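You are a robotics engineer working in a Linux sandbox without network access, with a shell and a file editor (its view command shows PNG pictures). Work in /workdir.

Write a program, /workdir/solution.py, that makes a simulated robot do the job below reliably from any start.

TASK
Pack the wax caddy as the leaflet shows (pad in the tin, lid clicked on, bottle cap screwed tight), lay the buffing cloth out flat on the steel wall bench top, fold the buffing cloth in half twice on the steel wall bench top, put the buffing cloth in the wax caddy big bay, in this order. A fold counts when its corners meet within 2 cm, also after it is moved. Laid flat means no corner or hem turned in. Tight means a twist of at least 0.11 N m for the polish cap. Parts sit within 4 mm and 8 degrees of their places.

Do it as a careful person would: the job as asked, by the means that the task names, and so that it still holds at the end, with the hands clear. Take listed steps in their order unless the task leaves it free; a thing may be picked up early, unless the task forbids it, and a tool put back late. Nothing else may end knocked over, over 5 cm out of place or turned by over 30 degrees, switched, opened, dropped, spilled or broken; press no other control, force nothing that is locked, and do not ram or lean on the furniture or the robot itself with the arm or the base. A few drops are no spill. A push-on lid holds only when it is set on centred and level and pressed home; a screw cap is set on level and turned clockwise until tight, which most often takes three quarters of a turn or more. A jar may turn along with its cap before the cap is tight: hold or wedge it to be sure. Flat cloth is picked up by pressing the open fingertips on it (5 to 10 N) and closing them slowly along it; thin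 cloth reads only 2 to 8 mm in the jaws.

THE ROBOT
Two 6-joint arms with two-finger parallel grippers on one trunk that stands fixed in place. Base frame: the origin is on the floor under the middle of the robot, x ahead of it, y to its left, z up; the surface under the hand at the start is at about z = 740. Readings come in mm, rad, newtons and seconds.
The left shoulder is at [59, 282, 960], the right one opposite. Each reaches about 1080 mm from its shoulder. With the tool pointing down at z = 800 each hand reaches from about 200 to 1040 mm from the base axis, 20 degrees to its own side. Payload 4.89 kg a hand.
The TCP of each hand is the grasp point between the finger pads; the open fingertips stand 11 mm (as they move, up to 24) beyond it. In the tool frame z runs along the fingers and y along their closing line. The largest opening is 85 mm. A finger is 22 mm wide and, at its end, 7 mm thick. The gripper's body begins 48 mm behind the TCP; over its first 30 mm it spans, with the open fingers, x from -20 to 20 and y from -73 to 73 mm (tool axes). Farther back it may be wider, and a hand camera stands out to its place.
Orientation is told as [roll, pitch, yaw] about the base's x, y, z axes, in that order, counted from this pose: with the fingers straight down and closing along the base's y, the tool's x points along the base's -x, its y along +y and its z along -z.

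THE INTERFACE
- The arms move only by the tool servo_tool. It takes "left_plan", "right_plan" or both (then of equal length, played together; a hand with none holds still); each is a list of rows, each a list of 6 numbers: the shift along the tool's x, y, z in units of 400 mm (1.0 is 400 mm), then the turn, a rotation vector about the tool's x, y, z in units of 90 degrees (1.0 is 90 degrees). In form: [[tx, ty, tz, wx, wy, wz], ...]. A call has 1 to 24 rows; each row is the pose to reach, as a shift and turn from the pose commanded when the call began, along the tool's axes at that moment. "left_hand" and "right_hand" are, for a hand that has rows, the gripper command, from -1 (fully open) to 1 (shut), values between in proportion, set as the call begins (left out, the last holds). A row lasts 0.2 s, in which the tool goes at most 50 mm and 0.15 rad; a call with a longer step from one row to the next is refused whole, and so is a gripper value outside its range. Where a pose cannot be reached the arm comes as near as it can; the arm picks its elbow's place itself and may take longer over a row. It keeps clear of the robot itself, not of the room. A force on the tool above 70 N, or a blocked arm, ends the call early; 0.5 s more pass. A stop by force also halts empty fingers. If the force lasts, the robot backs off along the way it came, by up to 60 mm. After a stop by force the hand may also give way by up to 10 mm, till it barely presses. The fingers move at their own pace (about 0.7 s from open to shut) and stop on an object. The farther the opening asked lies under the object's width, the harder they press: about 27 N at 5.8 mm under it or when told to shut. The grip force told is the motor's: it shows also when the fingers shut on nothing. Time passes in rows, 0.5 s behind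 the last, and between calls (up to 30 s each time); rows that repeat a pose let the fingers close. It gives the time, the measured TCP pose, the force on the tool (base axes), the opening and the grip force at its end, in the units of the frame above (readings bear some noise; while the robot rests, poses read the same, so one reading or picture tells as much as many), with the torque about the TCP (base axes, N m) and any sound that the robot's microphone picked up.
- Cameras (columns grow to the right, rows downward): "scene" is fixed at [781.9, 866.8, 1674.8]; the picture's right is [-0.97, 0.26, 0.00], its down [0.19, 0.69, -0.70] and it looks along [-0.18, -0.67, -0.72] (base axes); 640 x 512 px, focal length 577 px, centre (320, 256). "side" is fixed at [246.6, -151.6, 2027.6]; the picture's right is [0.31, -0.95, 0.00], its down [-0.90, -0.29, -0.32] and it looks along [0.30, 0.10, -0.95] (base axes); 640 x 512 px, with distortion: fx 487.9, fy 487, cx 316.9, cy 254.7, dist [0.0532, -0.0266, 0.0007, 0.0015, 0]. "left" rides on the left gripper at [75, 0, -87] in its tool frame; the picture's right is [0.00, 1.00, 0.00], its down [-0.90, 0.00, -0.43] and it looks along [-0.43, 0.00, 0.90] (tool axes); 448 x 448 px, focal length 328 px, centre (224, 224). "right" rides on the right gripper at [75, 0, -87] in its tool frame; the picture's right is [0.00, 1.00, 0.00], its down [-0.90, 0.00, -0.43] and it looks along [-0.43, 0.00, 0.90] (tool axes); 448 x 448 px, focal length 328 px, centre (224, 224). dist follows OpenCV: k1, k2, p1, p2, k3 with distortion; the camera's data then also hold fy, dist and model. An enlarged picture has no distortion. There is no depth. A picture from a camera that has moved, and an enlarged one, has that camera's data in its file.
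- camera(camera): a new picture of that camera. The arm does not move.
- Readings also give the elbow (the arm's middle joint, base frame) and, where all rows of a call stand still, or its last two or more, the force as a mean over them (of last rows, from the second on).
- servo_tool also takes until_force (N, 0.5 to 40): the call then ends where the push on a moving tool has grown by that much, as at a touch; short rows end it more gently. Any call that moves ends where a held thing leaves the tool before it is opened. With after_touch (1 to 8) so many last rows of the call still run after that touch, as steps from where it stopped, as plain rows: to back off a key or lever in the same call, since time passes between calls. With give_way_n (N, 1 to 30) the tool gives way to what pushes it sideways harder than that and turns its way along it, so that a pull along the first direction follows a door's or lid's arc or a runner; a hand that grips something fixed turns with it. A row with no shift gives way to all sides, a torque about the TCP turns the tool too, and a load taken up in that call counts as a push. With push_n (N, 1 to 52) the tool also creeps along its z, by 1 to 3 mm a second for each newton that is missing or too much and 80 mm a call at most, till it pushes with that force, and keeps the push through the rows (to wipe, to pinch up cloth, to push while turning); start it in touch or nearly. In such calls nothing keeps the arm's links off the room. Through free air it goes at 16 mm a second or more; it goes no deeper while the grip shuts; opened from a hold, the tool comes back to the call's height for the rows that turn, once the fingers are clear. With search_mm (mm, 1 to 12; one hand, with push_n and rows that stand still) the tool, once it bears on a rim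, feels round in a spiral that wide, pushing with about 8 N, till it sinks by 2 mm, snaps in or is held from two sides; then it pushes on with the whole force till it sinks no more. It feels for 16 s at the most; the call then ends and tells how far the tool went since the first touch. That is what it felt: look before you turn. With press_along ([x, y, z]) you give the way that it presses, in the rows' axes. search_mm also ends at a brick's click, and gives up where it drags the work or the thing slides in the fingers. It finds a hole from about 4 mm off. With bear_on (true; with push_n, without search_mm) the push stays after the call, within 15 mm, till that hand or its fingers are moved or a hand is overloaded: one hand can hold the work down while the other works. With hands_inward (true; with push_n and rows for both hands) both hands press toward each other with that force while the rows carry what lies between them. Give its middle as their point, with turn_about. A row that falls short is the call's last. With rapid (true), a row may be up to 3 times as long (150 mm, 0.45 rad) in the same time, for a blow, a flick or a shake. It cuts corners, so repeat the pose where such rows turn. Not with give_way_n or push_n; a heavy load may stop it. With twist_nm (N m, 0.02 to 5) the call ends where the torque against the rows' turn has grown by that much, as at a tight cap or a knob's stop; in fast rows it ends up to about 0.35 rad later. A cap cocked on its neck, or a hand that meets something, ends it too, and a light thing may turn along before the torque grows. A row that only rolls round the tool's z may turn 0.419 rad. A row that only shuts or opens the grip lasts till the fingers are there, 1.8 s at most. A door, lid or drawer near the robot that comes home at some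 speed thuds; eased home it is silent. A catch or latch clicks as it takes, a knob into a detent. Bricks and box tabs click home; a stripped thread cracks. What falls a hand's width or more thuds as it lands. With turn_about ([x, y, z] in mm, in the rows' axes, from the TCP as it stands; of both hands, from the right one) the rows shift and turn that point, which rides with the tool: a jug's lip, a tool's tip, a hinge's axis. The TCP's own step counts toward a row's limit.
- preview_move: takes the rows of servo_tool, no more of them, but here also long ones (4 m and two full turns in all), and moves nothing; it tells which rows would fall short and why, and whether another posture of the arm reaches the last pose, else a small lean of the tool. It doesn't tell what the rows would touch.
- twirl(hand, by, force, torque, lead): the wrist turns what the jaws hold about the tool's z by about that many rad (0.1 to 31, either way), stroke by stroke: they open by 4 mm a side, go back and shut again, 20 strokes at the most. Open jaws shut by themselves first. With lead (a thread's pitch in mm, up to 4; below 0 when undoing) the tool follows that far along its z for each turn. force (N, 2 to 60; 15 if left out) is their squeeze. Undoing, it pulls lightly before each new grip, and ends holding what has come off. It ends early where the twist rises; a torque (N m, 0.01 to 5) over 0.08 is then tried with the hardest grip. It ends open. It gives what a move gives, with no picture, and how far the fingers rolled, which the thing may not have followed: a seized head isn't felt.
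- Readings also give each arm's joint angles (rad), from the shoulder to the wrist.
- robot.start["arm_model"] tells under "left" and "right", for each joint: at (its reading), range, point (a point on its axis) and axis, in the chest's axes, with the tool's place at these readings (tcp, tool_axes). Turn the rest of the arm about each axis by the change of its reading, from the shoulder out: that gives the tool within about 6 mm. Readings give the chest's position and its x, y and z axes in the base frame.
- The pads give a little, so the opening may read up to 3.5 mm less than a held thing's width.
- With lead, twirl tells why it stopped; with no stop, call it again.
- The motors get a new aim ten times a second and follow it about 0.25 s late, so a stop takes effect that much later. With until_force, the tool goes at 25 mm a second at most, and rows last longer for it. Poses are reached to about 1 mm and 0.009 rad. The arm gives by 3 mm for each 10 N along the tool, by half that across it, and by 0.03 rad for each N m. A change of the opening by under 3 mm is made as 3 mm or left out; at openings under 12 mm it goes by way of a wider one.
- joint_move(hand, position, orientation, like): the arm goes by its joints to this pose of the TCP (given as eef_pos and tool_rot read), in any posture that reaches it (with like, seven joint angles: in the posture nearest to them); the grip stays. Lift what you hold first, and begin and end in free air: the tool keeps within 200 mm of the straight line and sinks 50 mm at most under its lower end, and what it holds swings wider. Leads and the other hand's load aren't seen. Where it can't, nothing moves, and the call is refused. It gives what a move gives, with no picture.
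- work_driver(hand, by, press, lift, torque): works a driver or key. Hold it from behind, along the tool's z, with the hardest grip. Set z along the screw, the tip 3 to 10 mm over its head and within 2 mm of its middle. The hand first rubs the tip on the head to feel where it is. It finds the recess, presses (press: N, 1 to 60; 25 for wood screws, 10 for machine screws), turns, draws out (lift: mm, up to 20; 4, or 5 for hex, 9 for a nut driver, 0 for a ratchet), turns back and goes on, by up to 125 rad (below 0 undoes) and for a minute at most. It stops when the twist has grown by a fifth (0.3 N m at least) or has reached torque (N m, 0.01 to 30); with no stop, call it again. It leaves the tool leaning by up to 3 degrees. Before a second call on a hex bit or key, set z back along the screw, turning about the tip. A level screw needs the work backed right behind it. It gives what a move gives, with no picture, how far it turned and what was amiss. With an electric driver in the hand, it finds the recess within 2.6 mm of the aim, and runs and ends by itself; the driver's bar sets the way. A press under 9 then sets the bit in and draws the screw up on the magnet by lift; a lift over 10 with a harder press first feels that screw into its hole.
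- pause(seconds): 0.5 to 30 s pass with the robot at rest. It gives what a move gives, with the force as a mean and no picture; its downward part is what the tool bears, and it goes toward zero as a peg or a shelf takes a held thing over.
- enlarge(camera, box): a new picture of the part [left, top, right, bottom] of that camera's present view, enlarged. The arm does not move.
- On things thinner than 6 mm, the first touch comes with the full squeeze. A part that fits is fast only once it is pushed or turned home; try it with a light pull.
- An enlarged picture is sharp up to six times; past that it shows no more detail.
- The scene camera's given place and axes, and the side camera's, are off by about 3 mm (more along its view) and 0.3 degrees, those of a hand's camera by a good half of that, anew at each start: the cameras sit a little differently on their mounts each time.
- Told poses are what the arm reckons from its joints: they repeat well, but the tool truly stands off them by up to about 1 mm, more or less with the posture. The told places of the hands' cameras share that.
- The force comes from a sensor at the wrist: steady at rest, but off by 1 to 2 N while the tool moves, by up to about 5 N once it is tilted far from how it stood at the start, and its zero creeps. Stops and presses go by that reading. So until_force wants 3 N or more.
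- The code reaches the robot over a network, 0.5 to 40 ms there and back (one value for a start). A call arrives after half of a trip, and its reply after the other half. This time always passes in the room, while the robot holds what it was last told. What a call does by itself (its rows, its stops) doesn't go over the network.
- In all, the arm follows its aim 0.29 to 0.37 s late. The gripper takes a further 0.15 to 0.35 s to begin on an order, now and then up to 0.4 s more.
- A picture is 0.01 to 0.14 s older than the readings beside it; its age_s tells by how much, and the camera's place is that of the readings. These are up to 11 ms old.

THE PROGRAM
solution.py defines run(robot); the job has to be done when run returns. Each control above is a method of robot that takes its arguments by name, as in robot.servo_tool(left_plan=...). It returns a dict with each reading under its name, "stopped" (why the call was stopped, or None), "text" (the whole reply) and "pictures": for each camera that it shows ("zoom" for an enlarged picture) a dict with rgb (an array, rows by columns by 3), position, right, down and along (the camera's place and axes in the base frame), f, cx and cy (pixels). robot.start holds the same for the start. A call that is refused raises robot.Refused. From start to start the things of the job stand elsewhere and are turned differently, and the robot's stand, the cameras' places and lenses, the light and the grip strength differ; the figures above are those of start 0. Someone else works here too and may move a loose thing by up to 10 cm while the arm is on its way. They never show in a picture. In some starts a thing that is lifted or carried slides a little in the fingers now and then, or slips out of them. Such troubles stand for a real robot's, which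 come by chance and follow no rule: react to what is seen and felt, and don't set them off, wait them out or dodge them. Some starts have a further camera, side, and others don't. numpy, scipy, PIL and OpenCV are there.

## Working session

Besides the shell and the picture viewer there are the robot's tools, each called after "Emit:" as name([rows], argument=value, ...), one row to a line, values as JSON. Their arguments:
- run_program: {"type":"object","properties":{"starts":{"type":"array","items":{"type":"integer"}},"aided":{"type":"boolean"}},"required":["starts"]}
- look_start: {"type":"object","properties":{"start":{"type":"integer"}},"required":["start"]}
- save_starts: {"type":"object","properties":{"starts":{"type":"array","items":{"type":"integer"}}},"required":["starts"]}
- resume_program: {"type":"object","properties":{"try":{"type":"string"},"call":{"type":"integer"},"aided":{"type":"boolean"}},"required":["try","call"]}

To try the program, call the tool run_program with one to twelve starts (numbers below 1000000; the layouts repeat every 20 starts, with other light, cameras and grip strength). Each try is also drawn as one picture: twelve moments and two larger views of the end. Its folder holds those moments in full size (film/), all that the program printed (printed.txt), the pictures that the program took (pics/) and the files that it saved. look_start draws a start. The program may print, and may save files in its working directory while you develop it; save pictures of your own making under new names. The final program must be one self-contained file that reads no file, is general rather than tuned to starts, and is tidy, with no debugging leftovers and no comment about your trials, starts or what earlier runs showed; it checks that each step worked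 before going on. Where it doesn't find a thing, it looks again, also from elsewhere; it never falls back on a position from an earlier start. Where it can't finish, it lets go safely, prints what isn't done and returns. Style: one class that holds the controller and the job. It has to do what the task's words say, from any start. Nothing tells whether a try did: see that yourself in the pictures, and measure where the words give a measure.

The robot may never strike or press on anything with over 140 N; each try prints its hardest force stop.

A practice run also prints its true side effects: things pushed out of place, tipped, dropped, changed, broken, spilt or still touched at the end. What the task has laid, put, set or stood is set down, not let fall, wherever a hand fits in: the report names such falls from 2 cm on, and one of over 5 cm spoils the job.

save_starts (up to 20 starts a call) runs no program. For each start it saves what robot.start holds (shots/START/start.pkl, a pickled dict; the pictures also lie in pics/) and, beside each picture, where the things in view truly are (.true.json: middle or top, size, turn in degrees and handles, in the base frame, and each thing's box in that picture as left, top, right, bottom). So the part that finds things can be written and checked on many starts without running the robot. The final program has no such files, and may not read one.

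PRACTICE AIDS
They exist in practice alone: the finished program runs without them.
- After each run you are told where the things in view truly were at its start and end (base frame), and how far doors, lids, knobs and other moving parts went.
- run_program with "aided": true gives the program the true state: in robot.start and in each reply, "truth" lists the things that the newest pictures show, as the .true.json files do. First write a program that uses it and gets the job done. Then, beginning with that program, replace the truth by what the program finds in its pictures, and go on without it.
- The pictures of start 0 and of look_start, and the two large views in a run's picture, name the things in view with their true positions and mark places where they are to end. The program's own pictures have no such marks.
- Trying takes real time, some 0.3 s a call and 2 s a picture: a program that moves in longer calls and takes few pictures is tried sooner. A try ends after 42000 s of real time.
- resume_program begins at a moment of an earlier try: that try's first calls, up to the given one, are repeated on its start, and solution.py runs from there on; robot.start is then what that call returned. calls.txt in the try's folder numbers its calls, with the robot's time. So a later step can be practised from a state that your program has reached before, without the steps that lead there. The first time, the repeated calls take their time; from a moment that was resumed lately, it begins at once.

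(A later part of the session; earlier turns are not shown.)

```bash
cd /workdir; cat src/00_head.py src/10_motion.py src/20_camera.py src/dev.py; cat exp.py; cat mk.sh mock.py
```

```text
import cv2
import numpy as np
from scipy.optimize import least_squares
from scipy.spatial.transform import Rotation

HANDS = ("left", "right")
SIDE = {"left": 1, "right": -1}
ARM_BASE = {"left": np.array([60.0, 420.0]), "right": np.array([60.0, -420.0])}
DOWN = np.diag([-1.0, 1.0, -1.0])
TABLE = 740.0


class WaxKitJob:
    """Controller and job. A pose is [x, y, z, roll, pitch, yaw] in the base frame (mm, rad)."""

    def __init__(self, robot):
        self.robot = robot
        self.state = {}
        self.note(robot.start)

    # ------------------------------------------------------------------ readings

    def note(self, reply):
        self.state.update(reply)
        return reply

    def pose(self, hand):
        """The measured pose, its yaw counted within the range of the last joint."""
        roll, pitch, yaw = self.state[hand + "_tool_rot"]
        heading = -SIDE[hand] * self.state[hand + "_joint angles"][0]
        return np.array([*self.state[hand + "_eef_pos"], roll, pitch, heading + self.wrap(yaw - heading)])

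    def force(self, hand):
        return np.array(self.state[hand + "_contact_force"])

    def opening(self, hand):
        return self.state[hand + "_opening"]

    @staticmethod
    def wrap(angle, period=2 * np.pi):
        return (angle + period / 2) % period - period / 2

    @staticmethod
    def unit(vector):
        return np.asarray(vector, float) / max(np.linalg.norm(vector), 1e-9)

    @staticmethod
    def axes(pose):
        return Rotation.from_euler("xyz", pose[3:]).as_matrix() @ DOWN

    @staticmethod
    def at(xy, z, yaw, pitch=0.0):
        return np.array([xy[0], xy[1], z, 0.0, pitch, yaw])

    @staticmethod
    def tip(opening):
        """How far the fingertips stand beyond the TCP at this opening."""
        return 24.3 - 57.15 + np.sqrt(57.15 ** 2 - (opening / 2 - 6) ** 2)

    @staticmethod
    def heading(hand, xy):
        """The yaw at which the last joint is in the middle of its range when the hand is at xy."""
        ray = np.asarray(xy[:2]) - ARM_BASE[hand]
        return np.arctan2(ray[1], ray[0]) + SIDE[hand] * np.arcsin(min(1.0, 134 / np.linalg.norm(ray)))

    # -------------------------------------------------------------------- motion

    def play(self, tracks, grips=None, **options):
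        """Runs equally long lists of poses, one for each hand that moves."""
        for hand, width in (grips or {}).items():
            options[hand + "_hand"] = float(np.clip(1 - width / 42.5, -1, 1))
        done, total = 0, len(next(iter(tracks.values())))
        while True:
            starts = {hand: self.pose(hand) for hand in tracks}
            count = min(24, total - done)
            while count > 1 and any(abs(t[done + count - 1][5] - starts[h][5]) > 3.0 for h, t in tracks.items()):
                count -= 1
            for hand, track in tracks.items():
                back = self.axes(starts[hand]).T
                options[hand + "_plan"] = [
                    [*map(float, back @ (pose[:3] - starts[hand][:3]) / 400),
                     *map(float, Rotation.from_matrix(back @ self.axes(pose)).as_rotvec() / (np.pi / 2))]
                    for pose in track[done:done + count]]
            reply = self.note(self.robot.servo_tool(**options))
            done += count
            if done == total or reply["stopped"]:
                return reply
            tracks = self.bridged(tracks, done, options.get("rapid", False))
            total = len(next(iter(tracks.values())))

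    def bridged(self, tracks, done, rapid):
        """The tracks with rows added where a hand lags too far behind its next row."""
        rows = self.between({h: self.pose(h) for h in tracks}, {h: t[done] for h, t in tracks.items()},
                            140 if rapid else 48, 0.42 if rapid else 0.14)
        return {hand: track[:done] + rows[hand] + track[done + 1:] for hand, track in tracks.items()}

    @staticmethod
    def between(starts, ends, step, turn):
        count = max(max(np.linalg.norm((ends[h] - starts[h])[:3]) / step,
                        np.linalg.norm((ends[h] - starts[h])[3:]) / turn) for h in starts)
        count = max(1, int(np.ceil(count)))
        return {h: list(np.linspace(starts[h], ends[h], count + 1)[1:]) for h in starts}

    def follow(self, paths, step=45.0, turn=0.14, hold=0, grips=None, **options):
        """Moves one or both hands through their waypoints in straight lines."""
        tracks = {hand: [] for hand in paths}
        last = {hand: self.pose(hand) for hand in paths}
        for index in range(len(next(iter(paths.values())))):
            ends = {hand: np.array(path[index], float) for hand, path in paths.items()}
            for hand, rows in self.between(last, ends, step, turn).items():
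                tracks[hand] += rows
            last = ends
        return self.play({h: t + [t[-1]] * hold for h, t in tracks.items()}, grips, **options)

    def move(self, hand, *poses, grip=None, **options):
        return self.follow({hand: poses}, grips=None if grip is None else {hand: grip}, **options)

    def fly(self, paths, grips=None):
        """A brisk move of empty hands through free air."""
        return self.follow(paths, step=90.0, turn=0.36, hold=1, grips=grips, rapid=True)

    def stand(self, grips, rows=1, **options):
        """Sets the grip of hands that stand still."""
        return self.play({hand: [self.pose(hand)] * rows for hand in grips}, grips, **options)

    def raised(self, hand, z):
        pose = self.pose(hand)
        pose[2] = max(pose[2], z)
        return pose

    # ------------------------------------------------------------------- cameras

    def picture(self, camera, box=None):
        if box is None:
            return self.note(self.robot.camera(camera=camera))["pictures"][camera]
        return self.note(self.robot.enlarge(camera=camera, box=[int(round(b)) for b in box]))["pictures"]["zoom"]

    @staticmethod
    def project(pic, points):
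        """Pixel coordinates (column, row) of points of the base frame."""
        ray = np.asarray(points, float) - pic["position"]
        depth = np.maximum(ray @ pic["along"], 1e-3)
        return np.stack([pic["cx"] + pic["f"] * (ray @ pic["right"]) / depth,
                         pic["cy"] + pic["f"] * (ray @ pic["down"]) / depth], -1) - 0.5

    @staticmethod
    def unproject(pic, pixels, z):
        """The points (x, y) at height z that these pixels show."""
        pixels = np.asarray(pixels, float) + 0.5
        ray = pic["along"] + ((pixels[..., :1] - pic["cx"]) * pic["right"]
                              + (pixels[..., 1:] - pic["cy"]) * pic["down"]) / pic["f"]
        return (pic["position"] + ray * (z - pic["position"][2]) / ray[..., 2:])[..., :2]


import time, json
class Dev(WaxKitJob):
    def __init__(s, robot):
        super().__init__(robot); s.T0=time.time(); s.f=open('log.txt','a')
        if 'left_eef_pos' not in s.state: s.note(robot.pause(seconds=.5))
    def log(s,*a):
        np.set_printoptions(precision=1,suppress=True,linewidth=250)
        print('[%4.0f %5.1f]'%(time.time()-s.T0,s.state['t']),*a,file=s.f,flush=True)
    def truth(s,name):
        for t in s.state.get('truth',[]):
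            if t['name']==name: return t
    def say(s,tag,hands=HANDS):
        st=s.state
        s.log(tag,*[f"| {h[0]} {st[h+'_eef_pos']} F{st[h+'_contact_force']} o{st[h+'_opening']} g{st[h+'_grip_force']}" for h in hands],(st['stopped'] or '')[:70],[l for l in st['text'].split('\n') if 'heard' in l] or '')
    def keep(s,name,pic):
        cv2.imwrite(name+'.png',pic['rgb'][:,:,::-1])
        d={k:(v.tolist() if isinstance(v,np.ndarray) else v) for k,v in pic.items() if k!='rgb'}; d['cloth']=s.truth('buffing cloth')
        json.dump(d,open(name+'.json','w'))
    def corners(s,tag=''):
        c=s.truth('buffing cloth')
        if c is None: s.log(tag,'no cloth truth'); return None
        s.log(tag,[[int(v) for v in p] for p in c['own_corners']],c['lies_open'],c['top_z']); return np.array(c['own_corners'])
    def sweep(s):
        s.picture('scene'); T={t['name']:t for t in s.robot.start['truth']}; T.update({t['name']:t for t in s.state['truth']})
        s.bench=np.array(T['steel wall bench top']['top'][:2]); edge=s.bench[0]-390
        P=[np.array(T[n]['centre'][:2]) for n in ('paste wax tin','polish bottle','detail brush','applicator pad','wax tin lid','polish cap') if n in T]
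        D=[T[n]['size'][0] for n in ('paste wax tin','polish bottle','detail brush','applicator pad','wax tin lid','polish cap') if n in T]
        s.fly({'right':[s.at([500,-450],1000,0)],'left':[s.at([500,300],1000,0)]},{'left':10})
        for k in np.argsort([p[0] for p in P]):
            p=P[k]
            if p[1]>s.bench[1]+500: continue
            if p[1]<-120 and p[0]>600: continue
            a=[p[0]+D[k]/2+16,p[1]]; b=[edge+5,p[1]]
            s.follow({'left':[s.raised('left',870),s.at(a,870,0),s.at(a,870,0),s.at(a,770,0),s.at(a,770,0),s.at(b,770,0),s.at(b,770,0),s.at(b,870,0)]},step=80,turn=.4,rapid=True)
        s.log('swept')
LAY={(817, 313): 0, (786, 321): 1, (801, 382): 2, (750, 307): 3, (687, 382): 4, (824, 311): 5, (724, 301): 6, (803, 330): 7, (703, 472): 8, (750, 256): 9, (716, 343): 10, (779, 193): 11, (779, 271): 12, (810, 313): 13, (697, 314): 14, (832, 261): 15, (722, 420): 16, (750, 304): 17, (647, 357): 18, (708, 355): 19}
def cloth_points(s,pic):
    im=cv2.GaussianBlur(pic['rgb'],(3,3),0).astype(int); m=(im[...,2]-im[...,1]>18)&(im[...,0]-im[...,1]>4)&(im[...,2]>1.25*im[...,1])&(im[...,0]>1.12*im[...,1])
    n,lab,st,_=cv2.connectedComponentsWithStats(m.astype(np.uint8)); m=lab==1+np.argmax(st[1:,4])
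    v,u=np.nonzero(m); return s.unproject(pic,np.c_[u,v],742)
def look(s,name,xy,hand='left'):
    other='right' if hand=='left' else 'left'
    s.fly({hand:[s.raised(hand,900),s.at([xy[0]+50,xy[1]],1180,0,.22)],other:[s.raised(other,900),s.at([450,380*SIDE[other]],1000,0)]},{hand:85})
    pic=s.picture(hand); s.keep(name,pic); s.keep(name+'z',s.picture(hand,[64,0,384,320])); return cloth_points(s,pic),s.corners(name)
def pinch(s,spots,g):
    s.fly({h:[s.at(xy,max(900,min(s.pose(h)[2],950)),yaw),s.at(xy,830,yaw)] for h,(xy,yaw) in spots.items()},{h:g for h in spots})
    s.follow({h:[s.at(xy,745+s.tip(g),yaw)] for h,(xy,yaw) in spots.items()},step=25)
    s.stand({h:g for h in spots},rows=3,push_n=7); s.say('press')
    s.stand({h:0 for h in spots},rows=2,push_n=7); s.say('shut')
    if any(s.state[h+'_grip_force']<15 for h in spots):
        s.stand({h:0 for h in spots},rows=4); s.say('shut2')
def release(s,hands,g,mode):
    if mode==0:
        s.stand({h:0 for h in hands},rows=2,push_n=3); s.say('down')
        s.stand({h:g for h in hands},rows=2,push_n=3); s.say('open')
    else:
        s.stand({h:g+10 for h in hands}); s.say('open')
    s.follow({h:[s.raised(h,830)] for h in hands},step=25)
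def pair(s,a,b,inside,A,B):
    if a[1]<b[1]: a,b=b,a
    u=s.unit(a-b); n=np.array([u[1],-u[0]]); sg=1 if n@(inside-a)>0 else -1; n=n*sg
    e=np.arctan2(u[1],u[0])
    return {'left':(a-u*A+n*B,e-np.pi),'right':(b+u*A+n*B,e)},sg
def spread(s,spots,sg,g,mode,yc,name):
    pinch(s,spots,g)
    d=np.linalg.norm(spots['left'][0]-spots['right'][0])
    x0=s.bench[0]+60 if sg>0 else s.bench[0]-380
    def both(x,z,d): return {h:s.at([x,yc+SIDE[h]*d/2],z,-SIDE[h]*np.pi/2) for h in HANDS}
    mid=both(s.bench[0]-150,1090,d*.97)
    s.follow({h:[s.raised(h,860),mid[h]] for h in HANDS},step=40); s.say('lifted')
    s.follow({h:[p] for h,p in both(s.bench[0]-150,1090,400).items()},step=5,until_force=3); s.say('taut')
    d=np.linalg.norm(s.pose('left')[:2]-s.pose('right')[:2]); s.log('width',d)
    s.keep(name+'_hang',s.picture('scene')); s.corners('hang')
    d-=12
    way=[both(x0,1090,d),both(x0,1010,d),both(x0-sg*300,800,d),both(x0-sg*370,770,d)]
    s.follow({h:[w[h] for w in way] for h in HANDS},step=35); s.say('laid'); s.picture('left'); s.corners('laid')
    release(s,HANDS,g,mode)
    return np.array([x0-sg*240,yc])
def run(robot):
    s=Dev(robot); k=LAY[tuple(int(v) for v in [t for t in robot.start['truth'] if t['name']=='buffing cloth'][0]['centre'][:2])]
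    g,A,B=[(30,13,20),(30,13,8),(40,16,24)][k%3]; mode=(k//3)%2; s.log('variant',k,g,A,B,mode)
    s.sweep(); yc=s.bench[1]+60
    P,C=look(s,'a0',s.truth('buffing cloth')['centre'])
    goal=np.array([s.bench[0]-270,yc-110]); u=s.unit(goal-P.mean(0))
    apex=P[np.argmax(P@s.unit([-.5,-.87]))]; b=s.unit(P[np.linalg.norm(P-apex,axis=1)<40].mean(0)-apex)
    yaw=s.wrap(np.arctan2(b[1],b[0])-np.pi/2,np.pi)
    pinch(s,{'left':(apex+b*24,yaw)},36)
    s.move('left',s.raised('left',785),s.at(goal,785,yaw),s.at(goal,770,yaw),step=35); s.say('dragged')
    release(s,['left'],36,1)
    P,C=look(s,'a1',goal+[110,110])
    apex=P[np.argmax(P@u)]
    spots,sg=pair(s,apex,C[3,:2],P.mean(0),16,22)
    c=spread(s,spots,sg,36,mode,yc,'a1')
    P,C=look(s,'a2',c)
    spots,sg=pair(s,C[0,:2],C[1,:2],P.mean(0),A,B)
    c=spread(s,spots,sg,g,mode,yc,'a2')
    P,C=look(s,'a3',c)
#!/bin/bash
cd /workdir
if [ -n "$1" ]; then cat src/[0-8]*.py src/dev.py $1 > solution.py; else cat src/[0-9]*.py > solution.py; fi
python3 -m py_compile solution.py && date
"""crude offline smoke test: rows are checked and followed, pictures are the start's"""
import pickle,json,sys,runpy,os,numpy as np,copy
from scipy.spatial.transform import Rotation as R
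D=np.diag([-1.,1,-1])
class Robot:
    class Refused(Exception): pass
    def __init__(s,k):
        s.start=pickle.load(open(f'/workdir/shots/{k}/start.pkl','rb')); T={}
        for c in s.start['pictures']:
            for t in json.load(open(f'/workdir/shots/{k}/pics/000_{c}.true.json'))['things']: T[t['name']]=t
        s.start['truth']=list(T.values()); s.st={k:copy.deepcopy(v) for k,v in s.start.items() if k!='pictures'}; s.n=0
    def out(s,**k): s.n+=1; return {**copy.deepcopy(s.st),'pictures':{},**k}
    def camera(s,camera): return s.out(pictures={camera:s.start['pictures'][camera]})
    def enlarge(s,camera,box): return s.out(pictures={'zoom':s.start['pictures'][camera]})
    def pause(s,seconds): s.st['t']+=seconds; return s.out()
    def servo_tool(s,**k):
        n=0
        for h in('left','right'):
            rows=k.get(h+'_plan')
            if h+'_hand' in k: assert rows and -1<=k[h+'_hand']<=1; s.st[h+'_opening']=(1-k[h+'_hand'])*42.5
            if not rows: continue
            n=len(rows); assert 1<=n<=24
            p0=np.array(s.st[h+'_eef_pos']); R0=R.from_euler('xyz',s.st[h+'_tool_rot']).as_matrix()@D; prev=np.zeros(6); m=3 if k.get('rapid') else 1
            for r in np.array(rows):
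                a=(R.from_rotvec(prev[3:]*np.pi/2).inv()*R.from_rotvec(r[3:]*np.pi/2)).magnitude()
                assert np.linalg.norm(r[:3]-prev[:3])*400<=50*m,('step',r,prev)
                assert a<=.15*m or (a<=.419 and not np.any(r[:5])),('turn',a); prev=r
            s.st[h+'_eef_pos']=[round(float(v),1) for v in p0+R0@r[:3]*400]
            s.st[h+'_tool_rot']=R.from_matrix(R0@R.from_rotvec(r[3:]*np.pi/2).as_matrix()@D).as_euler('xyz').tolist()
            ray=np.array(s.st[h+'_eef_pos'][:2])-[60,420 if h=='left' else -420]; sd=1 if h=='left' else -1
            s.st[h+'_joint angles'][0]=-sd*(np.arctan2(ray[1],ray[0])+sd*np.arcsin(min(1,134/np.linalg.norm(ray))))
        s.st['t']+=n*.2+.5; return s.out()
os.makedirs('/tmp/mock',exist_ok=True); os.chdir('/tmp/mock'); os.system('rm -f log.txt')
r=Robot(int(sys.argv[1]) if len(sys.argv)>1 else 0); runpy.run_path('/workdir/solution.py')['run'](r); print('mock ok',r.n,'calls',round(r.st['t']),'s')
```

Emit:
run_program(starts=[0,1,2,3,4,5,6,8,9,10,13,14], aided=true)

```text
start 0: the program ran to its end; ended at 106 s after 52 calls; force stops 0; side effects: wx lid on the floor; wx bottle on the floor; wx cap on the floor; picture: runs/013_start0/film.png
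truly, at the start (base frame, mm): paste wax tin middle [597.0, 390.0, 759.0], turned 129.0 degrees; polish bottle middle [530.0, 265.0, 784.0], turned 117.0 degrees; detail brush middle [672.0, 163.0, 778.0], turned -102.0 degrees; applicator pad middle [622.0, -25.0, 748.0], turned 128.0 degrees; wax tin lid middle [555.0, 167.0, 752.0], turned 110.0 degrees; polish cap middle [729.0, 4.0, 748.0], turned -41.0 degrees; buffing cloth middle [817.0, 313.0, 755.0], its own corners [[843.0, 354.0, 741.0], [905.0, 299.0, 758.0], [734.0, 218.0, 742.0], [780.0, 389.0, 741.0]], 30% lying open; steel wall bench top top [680.0, -45.0, 740.0], turned -90.0 degrees; wax caddy big bay top [691.0, -380.0, 744.0], turned -90.0 degrees; wax caddy middle [730.0, -380.0, 755.0], turned -90.0 degrees; leaflet middle [936.0, -19.0, 873.0], turned -93.0 degrees
truly, at the end (base frame, mm): paste wax tin middle [292.0, 388.0, 759.0], turned 140.0 degrees; polish bottle middle [131.0, 265.0, 19.0], turned 90.0 degrees; detail brush middle [167.0, 89.0, 59.0], turned 103.0 degrees; applicator pad middle [192.0, 17.0, 54.0], turned 106.0 degrees; wax tin lid middle [703.0, 690.0, 29.0], turned -173.0 degrees; polish cap middle [266.0, -426.0, 13.0], turned 84.0 degrees; buffing cloth middle [491.0, 206.0, 750.0], its own corners [[672.0, 221.0, 746.0], [421.0, 192.0, 743.0], [517.0, 139.0, 741.0], [426.0, 313.0, 741.0]], 37% lying open; steel wall bench top top [680.0, -45.0, 740.0], turned -90.0 degrees; wax caddy big bay top [691.0, -380.0, 744.0], turned -90.0 degrees; wax caddy middle [730.0, -380.0, 755.0], turned -90.0 degrees

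start 1: the program crashed; ended at 25 s after 8 calls; force stops 0; side effects: wx tin on the floor; wx pad on the floor; picture: runs/013_start1/film.png
truly, at the start (base frame, mm): paste wax tin middle [470.0, 152.0, 759.0], turned 173.0 degrees; polish bottle middle [583.0, 319.0, 784.0], turned 53.0 degrees; detail brush middle [505.0, 300.0, 778.0], turned 169.0 degrees; applicator pad middle [590.0, 191.0, 748.0], turned -29.0 degrees; wax tin lid middle [423.0, 361.0, 752.0], turned -121.0 degrees; polish cap middle [430.0, 280.0, 748.0], turned -138.0 degrees; buffing cloth middle [786.0, 321.0, 756.0], its own corners [[857.0, 378.0, 741.0], [867.0, 270.0, 757.0], [672.0, 303.0, 741.0], [789.0, 418.0, 741.0]], 31% lying open; steel wall bench top top [630.0, -45.0, 740.0], turned -90.0 degrees; wax caddy big bay top [641.0, -380.0, 744.0], turned -90.0 degrees; wax caddy middle [680.0, -380.0, 755.0], turned -90.0 degrees; leaflet middle [900.0, -16.0, 873.0], turned -89.0 degrees
truly, at the end (base frame, mm): 
Traceback (most recent call last):
  File "solution.py", line 237, in run
    P,C=look(s,'a0',s.truth('buffing cloth')['centre'])
                    ~~~~~~~~~~~~~~~~~~~~~~~~^^^^^^^^^^
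TypeError: 'NoneType' object is not subscriptable

start 2: the program crashed; ended at 26 s after 8 calls; force stops 0; side effects: wx tin on the floor; wx pad on the floor; wx lid on the floor; wx cap on the floor; wx brush on the floor; picture: runs/013_start2/film.png
truly, at the start (base frame, mm): paste wax tin middle [665.0, 128.0, 759.0], turned -11.0 degrees; polish bottle middle [497.0, 400.0, 784.0], turned 56.0 degrees; detail brush middle [474.0, 272.0, 778.0], turned 120.0 degrees; applicator pad middle [567.0, -28.0, 748.0], turned 129.0 degrees; wax tin lid middle [533.0, 161.0, 752.0], turned -38.0 degrees; polish cap middle [607.0, 279.0, 748.0], turned -63.0 degrees; buffing cloth middle [801.0, 382.0, 755.0], its own corners [[849.0, 439.0, 741.0], [905.0, 378.0, 760.0], [717.0, 321.0, 742.0], [752.0, 449.0, 741.0]], 30% lying open; steel wall bench top top [680.0, 5.0, 740.0], turned -90.0 degrees; wax caddy big bay top [691.0, -330.0, 744.0], turned -90.0 degrees; wax caddy middle [730.0, -330.0, 755.0], turned -90.0 degrees
truly, at the end (base frame, mm): 
Traceback (most recent call last):
  File "solution.py", line 237, in run
    P,C=look(s,'a0',s.truth('buffing cloth')['centre'])
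                    ~~~~~~~~~~~~~~~~~~~~~~~~^^^^^^^^^^
TypeError: 'NoneType' object is not subscriptable

start 3: the program ran to its end; ended at 112 s after 52 calls; force stops 0; side effects: wx tin on the floor; wx pad on the floor; wx lid on the floor; wx brush is still touched; picture: runs/013_start3/film.png
truly, at the start (base frame, mm): paste wax tin middle [344.0, -13.0, 759.0], turned -151.0 degrees; polish bottle middle [374.0, 242.0, 784.0], turned -1.0 degrees; detail brush middle [645.0, 124.0, 778.0], turned -98.0 degrees; applicator pad middle [719.0, 142.0, 748.0], turned -101.0 degrees; wax tin lid middle [513.0, -5.0, 752.0], turned -98.0 degrees; polish cap middle [614.0, 342.0, 748.0], turned 8.0 degrees; buffing cloth middle [750.0, 307.0, 755.0], its own corners [[789.0, 347.0, 741.0], [849.0, 297.0, 753.0], [647.0, 235.0, 741.0], [713.0, 393.0, 741.0]], 32% lying open; steel wall bench top top [630.0, -45.0, 740.0], turned -90.0 degrees; wax caddy big bay top [641.0, -380.0, 744.0], turned -90.0 degrees; wax caddy middle [680.0, -380.0, 755.0], turned -90.0 degrees
truly, at the end (base frame, mm): paste wax tin middle [280.0, -41.0, 19.0], turned -164.0 degrees; polish bottle middle [237.0, 242.0, 784.0], turned -12.0 degrees; detail brush middle [196.0, 123.0, 757.0], turned -114.0 degrees; applicator pad middle [-2961.0, 804.0, 22.0], turned -10.0 degrees; wax tin lid middle [259.0, 26.0, 30.0], turned -74.0 degrees; polish cap middle [300.0, 341.0, 748.0], turned 13.0 degrees; buffing cloth middle [470.0, 188.0, 752.0], its own corners [[554.0, 205.0, 741.0], [483.0, 109.0, 741.0], [525.0, 193.0, 745.0], [321.0, 224.0, 741.0]], 33% lying open; steel wall bench top top [630.0, -45.0, 740.0], turned -90.0 degrees; wax caddy big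 bay top [641.0, -380.0, 744.0], turned -90.0 degrees; wax caddy middle [680.0, -380.0, 755.0], turned -90.0 degrees

start 4: the program ran to its end; ended at 95 s after 51 calls; force stops 3, the hardest at 104 N; side effects: none; picture: runs/013_start4/film.png
truly, at the start (base frame, mm): paste wax tin middle [478.0, 35.0, 759.0], turned 59.0 degrees; polish bottle middle [514.0, 334.0, 784.0], turned -104.0 degrees; detail brush middle [409.0, 270.0, 778.0], turned 115.0 degrees; applicator pad middle [410.0, 118.0, 748.0], turned 113.0 degrees; wax tin lid middle [658.0, 84.0, 752.0], turned -117.0 degrees; polish cap middle [560.0, 126.0, 748.0], turned -124.0 degrees; buffing cloth middle [687.0, 382.0, 754.0], its own corners [[722.0, 429.0, 741.0], [790.0, 377.0, 753.0], [604.0, 307.0, 741.0], [634.0, 451.0, 741.0]], 33% lying open; steel wall bench top top [580.0, 5.0, 740.0], turned -90.0 degrees; wax caddy big bay top [591.0, -330.0, 744.0], turned -90.0 degrees; wax caddy middle [630.0, -330.0, 755.0], turned -90.0 degrees; leaflet middle [857.0, 51.0, 873.0], turned -92.0 degrees
truly, at the end (base frame, mm): paste wax tin middle [197.0, 34.0, 759.0], turned 61.0 degrees; polish bottle middle [514.0, 334.0, 784.0], turned -104.0 degrees; detail brush middle [265.0, 271.0, 778.0], turned 97.0 degrees; applicator pad middle [184.0, 134.0, 748.0], turned 121.0 degrees; wax tin lid middle [658.0, 84.0, 752.0], turned -117.0 degrees; polish cap middle [254.0, 138.0, 749.0], turned 13.0 degrees; buffing cloth middle [368.0, 62.0, 743.0], its own corners [[438.0, 254.0, 741.0], [544.0, -18.0, 741.0], [305.0, -37.0, 743.0], [370.0, 123.0, 741.0]], 78% lying open; steel wall bench top top [580.0, 5.0, 740.0], turned -90.0 degrees; wax caddy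 big bay top [591.0, -330.0, 744.0], turned -90.0 degrees; wax caddy middle [630.0, -330.0, 755.0], turned -90.0 degrees

start 5: the program ran to its end; ended at 113 s after 53 calls; force stops 0; side effects: wx lid on the floor; wx bottle on the floor; wx cap on the floor; picture: runs/013_start5/film.png
truly, at the start (base frame, mm): paste wax tin middle [663.0, 386.0, 759.0], turned -168.0 degrees; polish bottle middle [537.0, 373.0, 784.0], turned -19.0 degrees; detail brush middle [593.0, 313.0, 778.0], turned -116.0 degrees; applicator pad middle [796.0, -22.0, 748.0], turned -65.0 degrees; wax tin lid middle [595.0, 28.0, 752.0], turned -163.0 degrees; polish cap middle [459.0, 127.0, 748.0], turned 60.0 degrees; buffing cloth middle [824.0, 311.0, 757.0], its own corners [[868.0, 378.0, 741.0], [912.0, 295.0, 753.0], [723.0, 238.0, 742.0], [807.0, 396.0, 741.0]], 31% lying open; steel wall bench top top [680.0, -45.0, 740.0], turned -90.0 degrees; wax caddy big bay top [691.0, -380.0, 744.0], turned -90.0 degrees; wax caddy middle [730.0, -380.0, 755.0], turned -90.0 degrees; leaflet middle [953.0, 13.0, 873.0], turned -92.0 degrees
truly, at the end (base frame, mm): paste wax tin middle [292.0, 385.0, 759.0], turned -177.0 degrees; polish bottle middle [330.0, 353.0, 19.0], turned -89.0 degrees; detail brush middle [287.0, 313.0, 778.0], turned -40.0 degrees; applicator pad middle [174.0, -7.0, 54.0], turned -115.0 degrees; wax tin lid middle [-681.0, -831.0, 29.0], turned -167.0 degrees; polish cap middle [309.0, 1183.0, 13.0], turned 91.0 degrees; buffing cloth middle [529.0, -154.0, 750.0], its own corners [[341.0, -124.0, 741.0], [482.0, -143.0, 741.0], [664.0, -231.0, 743.0], [517.0, -150.0, 755.0]], 43% lying open; steel wall bench top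 top [680.0, -45.0, 740.0], turned -90.0 degrees; wax caddy big bay top [691.0, -380.0, 744.0], turned -90.0 degrees; wax caddy middle [730.0, -380.0, 755.0], turned -90.0 degrees

start 6: the program ran to its end; ended at 100 s after 53 calls; force stops 1, the hardest at 104 N; side effects: none; picture: runs/013_start6/film.png
truly, at the start (base frame, mm): paste wax tin middle [650.0, -6.0, 759.0], turned -145.0 degrees; polish bottle middle [304.0, 206.0, 784.0], turned -78.0 degrees; detail brush middle [589.0, 395.0, 778.0], turned 1.0 degrees; applicator pad middle [488.0, 105.0, 748.0], turned -40.0 degrees; wax tin lid middle [442.0, 279.0, 752.0], turned -15.0 degrees; polish cap middle [374.0, 361.0, 748.0], turned -137.0 degrees; buffing cloth middle [724.0, 301.0, 754.0], its own corners [[763.0, 344.0, 741.0], [825.0, 285.0, 763.0], [630.0, 220.0, 742.0], [684.0, 373.0, 741.0]], 31% lying open; steel wall bench top top [580.0, -45.0, 740.0], turned -90.0 degrees; wax caddy big bay top [591.0, -380.0, 744.0], turned -90.0 degrees; wax caddy middle [630.0, -380.0, 755.0], turned -90.0 degrees; leaflet middle [871.0, -34.0, 873.0], turned -91.0 degrees
truly, at the end (base frame, mm): paste wax tin middle [194.0, -5.0, 759.0], turned -148.0 degrees; polish bottle middle [198.0, 207.0, 784.0], turned -78.0 degrees; detail brush middle [308.0, 394.0, 778.0], turned -27.0 degrees; applicator pad middle [184.0, 113.0, 748.0], turned 15.0 degrees; wax tin lid middle [254.0, 279.0, 752.0], turned -19.0 degrees; polish cap middle [304.0, 360.0, 748.0], turned -135.0 degrees; buffing cloth middle [411.0, 129.0, 752.0], its own corners [[573.0, 161.0, 746.0], [322.0, 71.0, 741.0], [419.0, 234.0, 741.0], [369.0, 141.0, 743.0]], 34% lying open; steel wall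 bench top top [580.0, -45.0, 740.0], turned -90.0 degrees; wax caddy big bay top [591.0, -380.0, 744.0], turned -90.0 degrees; wax caddy middle [630.0, -380.0, 755.0], turned -90.0 degrees

start 8: the program ran to its end; ended at 106 s after 54 calls; force stops 2, the hardest at 91 N; side effects: none; picture: runs/013_start8/film.png
truly, at the start (base frame, mm): paste wax tin middle [433.0, 392.0, 759.0], turned -81.0 degrees; polish bottle middle [491.0, 96.0, 784.0], turned 167.0 degrees; detail brush middle [313.0, 238.0, 778.0], turned 140.0 degrees; applicator pad middle [411.0, 183.0, 748.0], turned 99.0 degrees; wax tin lid middle [619.0, 190.0, 752.0], turned -25.0 degrees; polish cap middle [449.0, 531.0, 748.0], turned 170.0 degrees; buffing cloth middle [703.0, 472.0, 756.0], its own corners [[739.0, 510.0, 741.0], [790.0, 442.0, 757.0], [600.0, 416.0, 741.0], [704.0, 565.0, 741.0]], 31% lying open; steel wall bench top top [580.0, 55.0, 740.0], turned -90.0 degrees; wax caddy big bay top [591.0, -280.0, 744.0], turned -90.0 degrees; leaflet middle [828.0, 82.0, 873.0], turned -85.0 degrees; wax caddy middle [630.0, -280.0, 755.0], turned -90.0 degrees
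truly, at the end (base frame, mm): paste wax tin middle [291.0, 392.0, 759.0], turned -87.0 degrees; polish bottle middle [205.0, 96.0, 784.0], turned 167.0 degrees; detail brush middle [209.0, 274.0, 754.0], turned -137.0 degrees; applicator pad middle [183.0, 173.0, 748.0], turned 65.0 degrees; wax tin lid middle [231.0, 189.0, 752.0], turned 22.0 degrees; polish cap middle [286.0, 529.0, 748.0], turned 173.0 degrees; buffing cloth middle [463.0, 80.0, 743.0], its own corners [[609.0, 219.0, 741.0], [605.0, -1.0, 741.0], [335.0, -53.0, 741.0], [319.0, 221.0, 741.0]], 85% lying open; steel wall bench top top [580.0, 55.0, 740.0], turned -90.0 degrees; wax caddy big bay top [591.0, -280.0, 744.0], turned -90.0 degrees; wax caddy middle [630.0, -280.0, 755.0], turned -90.0 degrees

start 9: the program ran to its end; ended at 98 s after 50 calls; force stops 1, the hardest at 251 N; side effects: wx lid on the floor; wx brush is still touched; picture: runs/013_start9/film.png
truly, at the start (base frame, mm): paste wax tin middle [349.0, 9.0, 759.0], turned -133.0 degrees; polish bottle middle [599.0, 415.0, 784.0], turned -73.0 degrees; detail brush middle [533.0, 104.0, 778.0], turned 96.0 degrees; applicator pad middle [615.0, 2.0, 748.0], turned 41.0 degrees; wax tin lid middle [465.0, -93.0, 752.0], turned 160.0 degrees; polish cap middle [410.0, 306.0, 748.0], turned 168.0 degrees; buffing cloth middle [750.0, 256.0, 756.0], its own corners [[792.0, 294.0, 741.0], [835.0, 230.0, 764.0], [659.0, 217.0, 742.0], [714.0, 344.0, 741.0]], 30% lying open; steel wall bench top top [630.0, -95.0, 740.0], turned -90.0 degrees; wax caddy big bay top [641.0, -430.0, 744.0], turned -90.0 degrees; wax caddy middle [680.0, -430.0, 755.0], turned -90.0 degrees; leaflet middle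 [883.0, -51.0, 873.0], turned -100.0 degrees
truly, at the end (base frame, mm): paste wax tin middle [303.0, -45.0, 759.0], turned -162.0 degrees; polish bottle middle [599.0, 415.0, 784.0], turned -73.0 degrees; detail brush middle [195.0, 107.0, 757.0], turned 97.0 degrees; applicator pad middle [274.0, 41.0, 748.0], turned -48.0 degrees; wax tin lid middle [988.0, -616.0, 12.0], turned -147.0 degrees; polish cap middle [284.0, 306.0, 748.0], turned 168.0 degrees; buffing cloth middle [502.0, -50.0, 742.0], its own corners [[636.0, 102.0, 741.0], [647.0, -183.0, 741.0], [386.0, -197.0, 741.0], [354.0, 91.0, 743.0]], 97% lying open; steel wall bench top top [630.0, -95.0, 740.0], turned -90.0 degrees; wax caddy big bay top [641.0, -430.0, 744.0], turned -90.0 degrees; wax caddy middle [680.0, -430.0, 755.0], turned -90.0 degrees

start 10: the program ran to its end; ended at 107 s after 52 calls; force stops 2, the hardest at 98 N; side effects: none; picture: runs/013_start10/film.png
truly, at the start (base frame, mm): paste wax tin middle [609.0, -40.0, 759.0], turned -131.0 degrees; polish bottle middle [535.0, 363.0, 784.0], turned 156.0 degrees; detail brush middle [593.0, 415.0, 778.0], turned -92.0 degrees; applicator pad middle [482.0, 114.0, 748.0], turned 45.0 degrees; wax tin lid middle [302.0, 46.0, 752.0], turned 41.0 degrees; polish cap middle [406.0, 316.0, 748.0], turned -37.0 degrees; buffing cloth middle [716.0, 343.0, 755.0], its own corners [[739.0, 416.0, 741.0], [818.0, 358.0, 762.0], [643.0, 236.0, 741.0], [666.0, 417.0, 741.0]], 31% lying open; steel wall bench top top [580.0, -45.0, 740.0], turned -90.0 degrees; wax caddy big bay top [591.0, -380.0, 744.0], turned -90.0 degrees; wax caddy middle [630.0, -380.0, 755.0], turned -90.0 degrees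; leaflet middle [863.0, 0.0, 873.0], turned -84.0 degrees
truly, at the end (base frame, mm): paste wax tin middle [189.0, -41.0, 759.0], turned -130.0 degrees; polish bottle middle [296.0, 363.0, 784.0], turned 151.0 degrees; detail brush middle [308.0, 415.0, 778.0], turned -88.0 degrees; applicator pad middle [190.0, 114.0, 748.0], turned 60.0 degrees; wax tin lid middle [190.0, 43.0, 752.0], turned 42.0 degrees; polish cap middle [288.0, 316.0, 748.0], turned -31.0 degrees; buffing cloth middle [418.0, 183.0, 754.0], its own corners [[569.0, 223.0, 748.0], [345.0, 219.0, 741.0], [406.0, 147.0, 741.0], [346.0, 238.0, 741.0]], 29% lying open; steel wall bench top top [580.0, -45.0, 740.0], turned -90.0 degrees; wax caddy big bay top [591.0, -380.0, 744.0], turned -90.0 degrees; wax caddy middle [630.0, -380.0, 755.0], turned -90.0 degrees

start 13: the program crashed; ended at 24 s after 7 calls; force stops 0; side effects: wx tin on the floor; wx pad on the floor; wx lid on the floor; wx bottle on the floor; wx cap on the floor; picture: runs/013_start13/film.png
truly, at the start (base frame, mm): paste wax tin middle [456.0, -11.0, 759.0], turned -91.0 degrees; polish bottle middle [615.0, 4.0, 784.0], turned -109.0 degrees; detail brush middle [616.0, 484.0, 778.0], turned 80.0 degrees; applicator pad middle [602.0, 265.0, 748.0], turned -20.0 degrees; wax tin lid middle [512.0, 79.0, 752.0], turned 156.0 degrees; polish cap middle [733.0, 83.0, 748.0], turned 71.0 degrees; buffing cloth middle [810.0, 313.0, 755.0], its own corners [[852.0, 398.0, 741.0], [908.0, 325.0, 759.0], [739.0, 238.0, 741.0], [780.0, 383.0, 742.0]], 30% lying open; steel wall bench top top [680.0, -45.0, 740.0], turned -90.0 degrees; wax caddy big bay top [691.0, -380.0, 744.0], turned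 -90.0 degrees; wax caddy middle [730.0, -380.0, 755.0], turned -90.0 degrees; leaflet middle [934.0, -34.0, 873.0], turned -92.0 degrees
truly, at the end (base frame, mm): 
Traceback (most recent call last):
  File "solution.py", line 237, in run
    P,C=look(s,'a0',s.truth('buffing cloth')['centre'])
                    ~~~~~~~~~~~~~~~~~~~~~~~~^^^^^^^^^^
TypeError: 'NoneType' object is not subscriptable

start 14: the program ran to its end; ended at 104 s after 53 calls; force stops 2, the hardest at 198 N; side effects: wx cap on the floor; wx brush is still touched; picture: runs/013_start14/film.png
truly, at the start (base frame, mm): paste wax tin middle [572.0, 426.0, 759.0], turned -66.0 degrees; polish bottle middle [370.0, 212.0, 784.0], turned 7.0 degrees; detail brush middle [482.0, 69.0, 778.0], turned 33.0 degrees; applicator pad middle [529.0, 209.0, 748.0], turned -164.0 degrees; wax tin lid middle [528.0, -43.0, 752.0], turned 34.0 degrees; polish cap middle [417.0, 120.0, 748.0], turned -172.0 degrees; buffing cloth middle [697.0, 314.0, 754.0], its own corners [[730.0, 356.0, 741.0], [790.0, 302.0, 760.0], [607.0, 227.0, 741.0], [675.0, 401.0, 741.0]], 32% lying open; steel wall bench top top [580.0, -45.0, 740.0], turned -90.0 degrees; wax caddy big bay top [591.0, -380.0, 744.0], turned -90.0 degrees; leaflet middle [782.0, -27.0, 873.0], turned -90.0 degrees; wax caddy middle [630.0, -380.0, 755.0], turned -90.0 degrees
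truly, at the end (base frame, mm): paste wax tin middle [571.0, 426.0, 759.0], turned -66.0 degrees; polish bottle middle [183.0, 220.0, 784.0], turned 3.0 degrees; detail brush middle [188.0, 70.0, 778.0], turned -61.0 degrees; applicator pad middle [224.0, 187.0, 748.0], turned 48.0 degrees; wax tin lid middle [190.0, -45.0, 752.0], turned 20.0 degrees; polish cap middle [-66.0, 939.0, 13.0], turned 115.0 degrees; buffing cloth middle [461.0, -40.0, 744.0], its own corners [[553.0, 98.0, 741.0], [523.0, -101.0, 742.0], [346.0, -91.0, 743.0], [319.0, 98.0, 741.0]], 80% lying open; steel wall bench top top [580.0, -45.0, 740.0], turned -90.0 degrees; wax caddy big bay top [591.0, -380.0, 744.0], turned -90.0 degrees; wax caddy middle [630.0, -380.0, 755.0], turned -90.0 degrees
```

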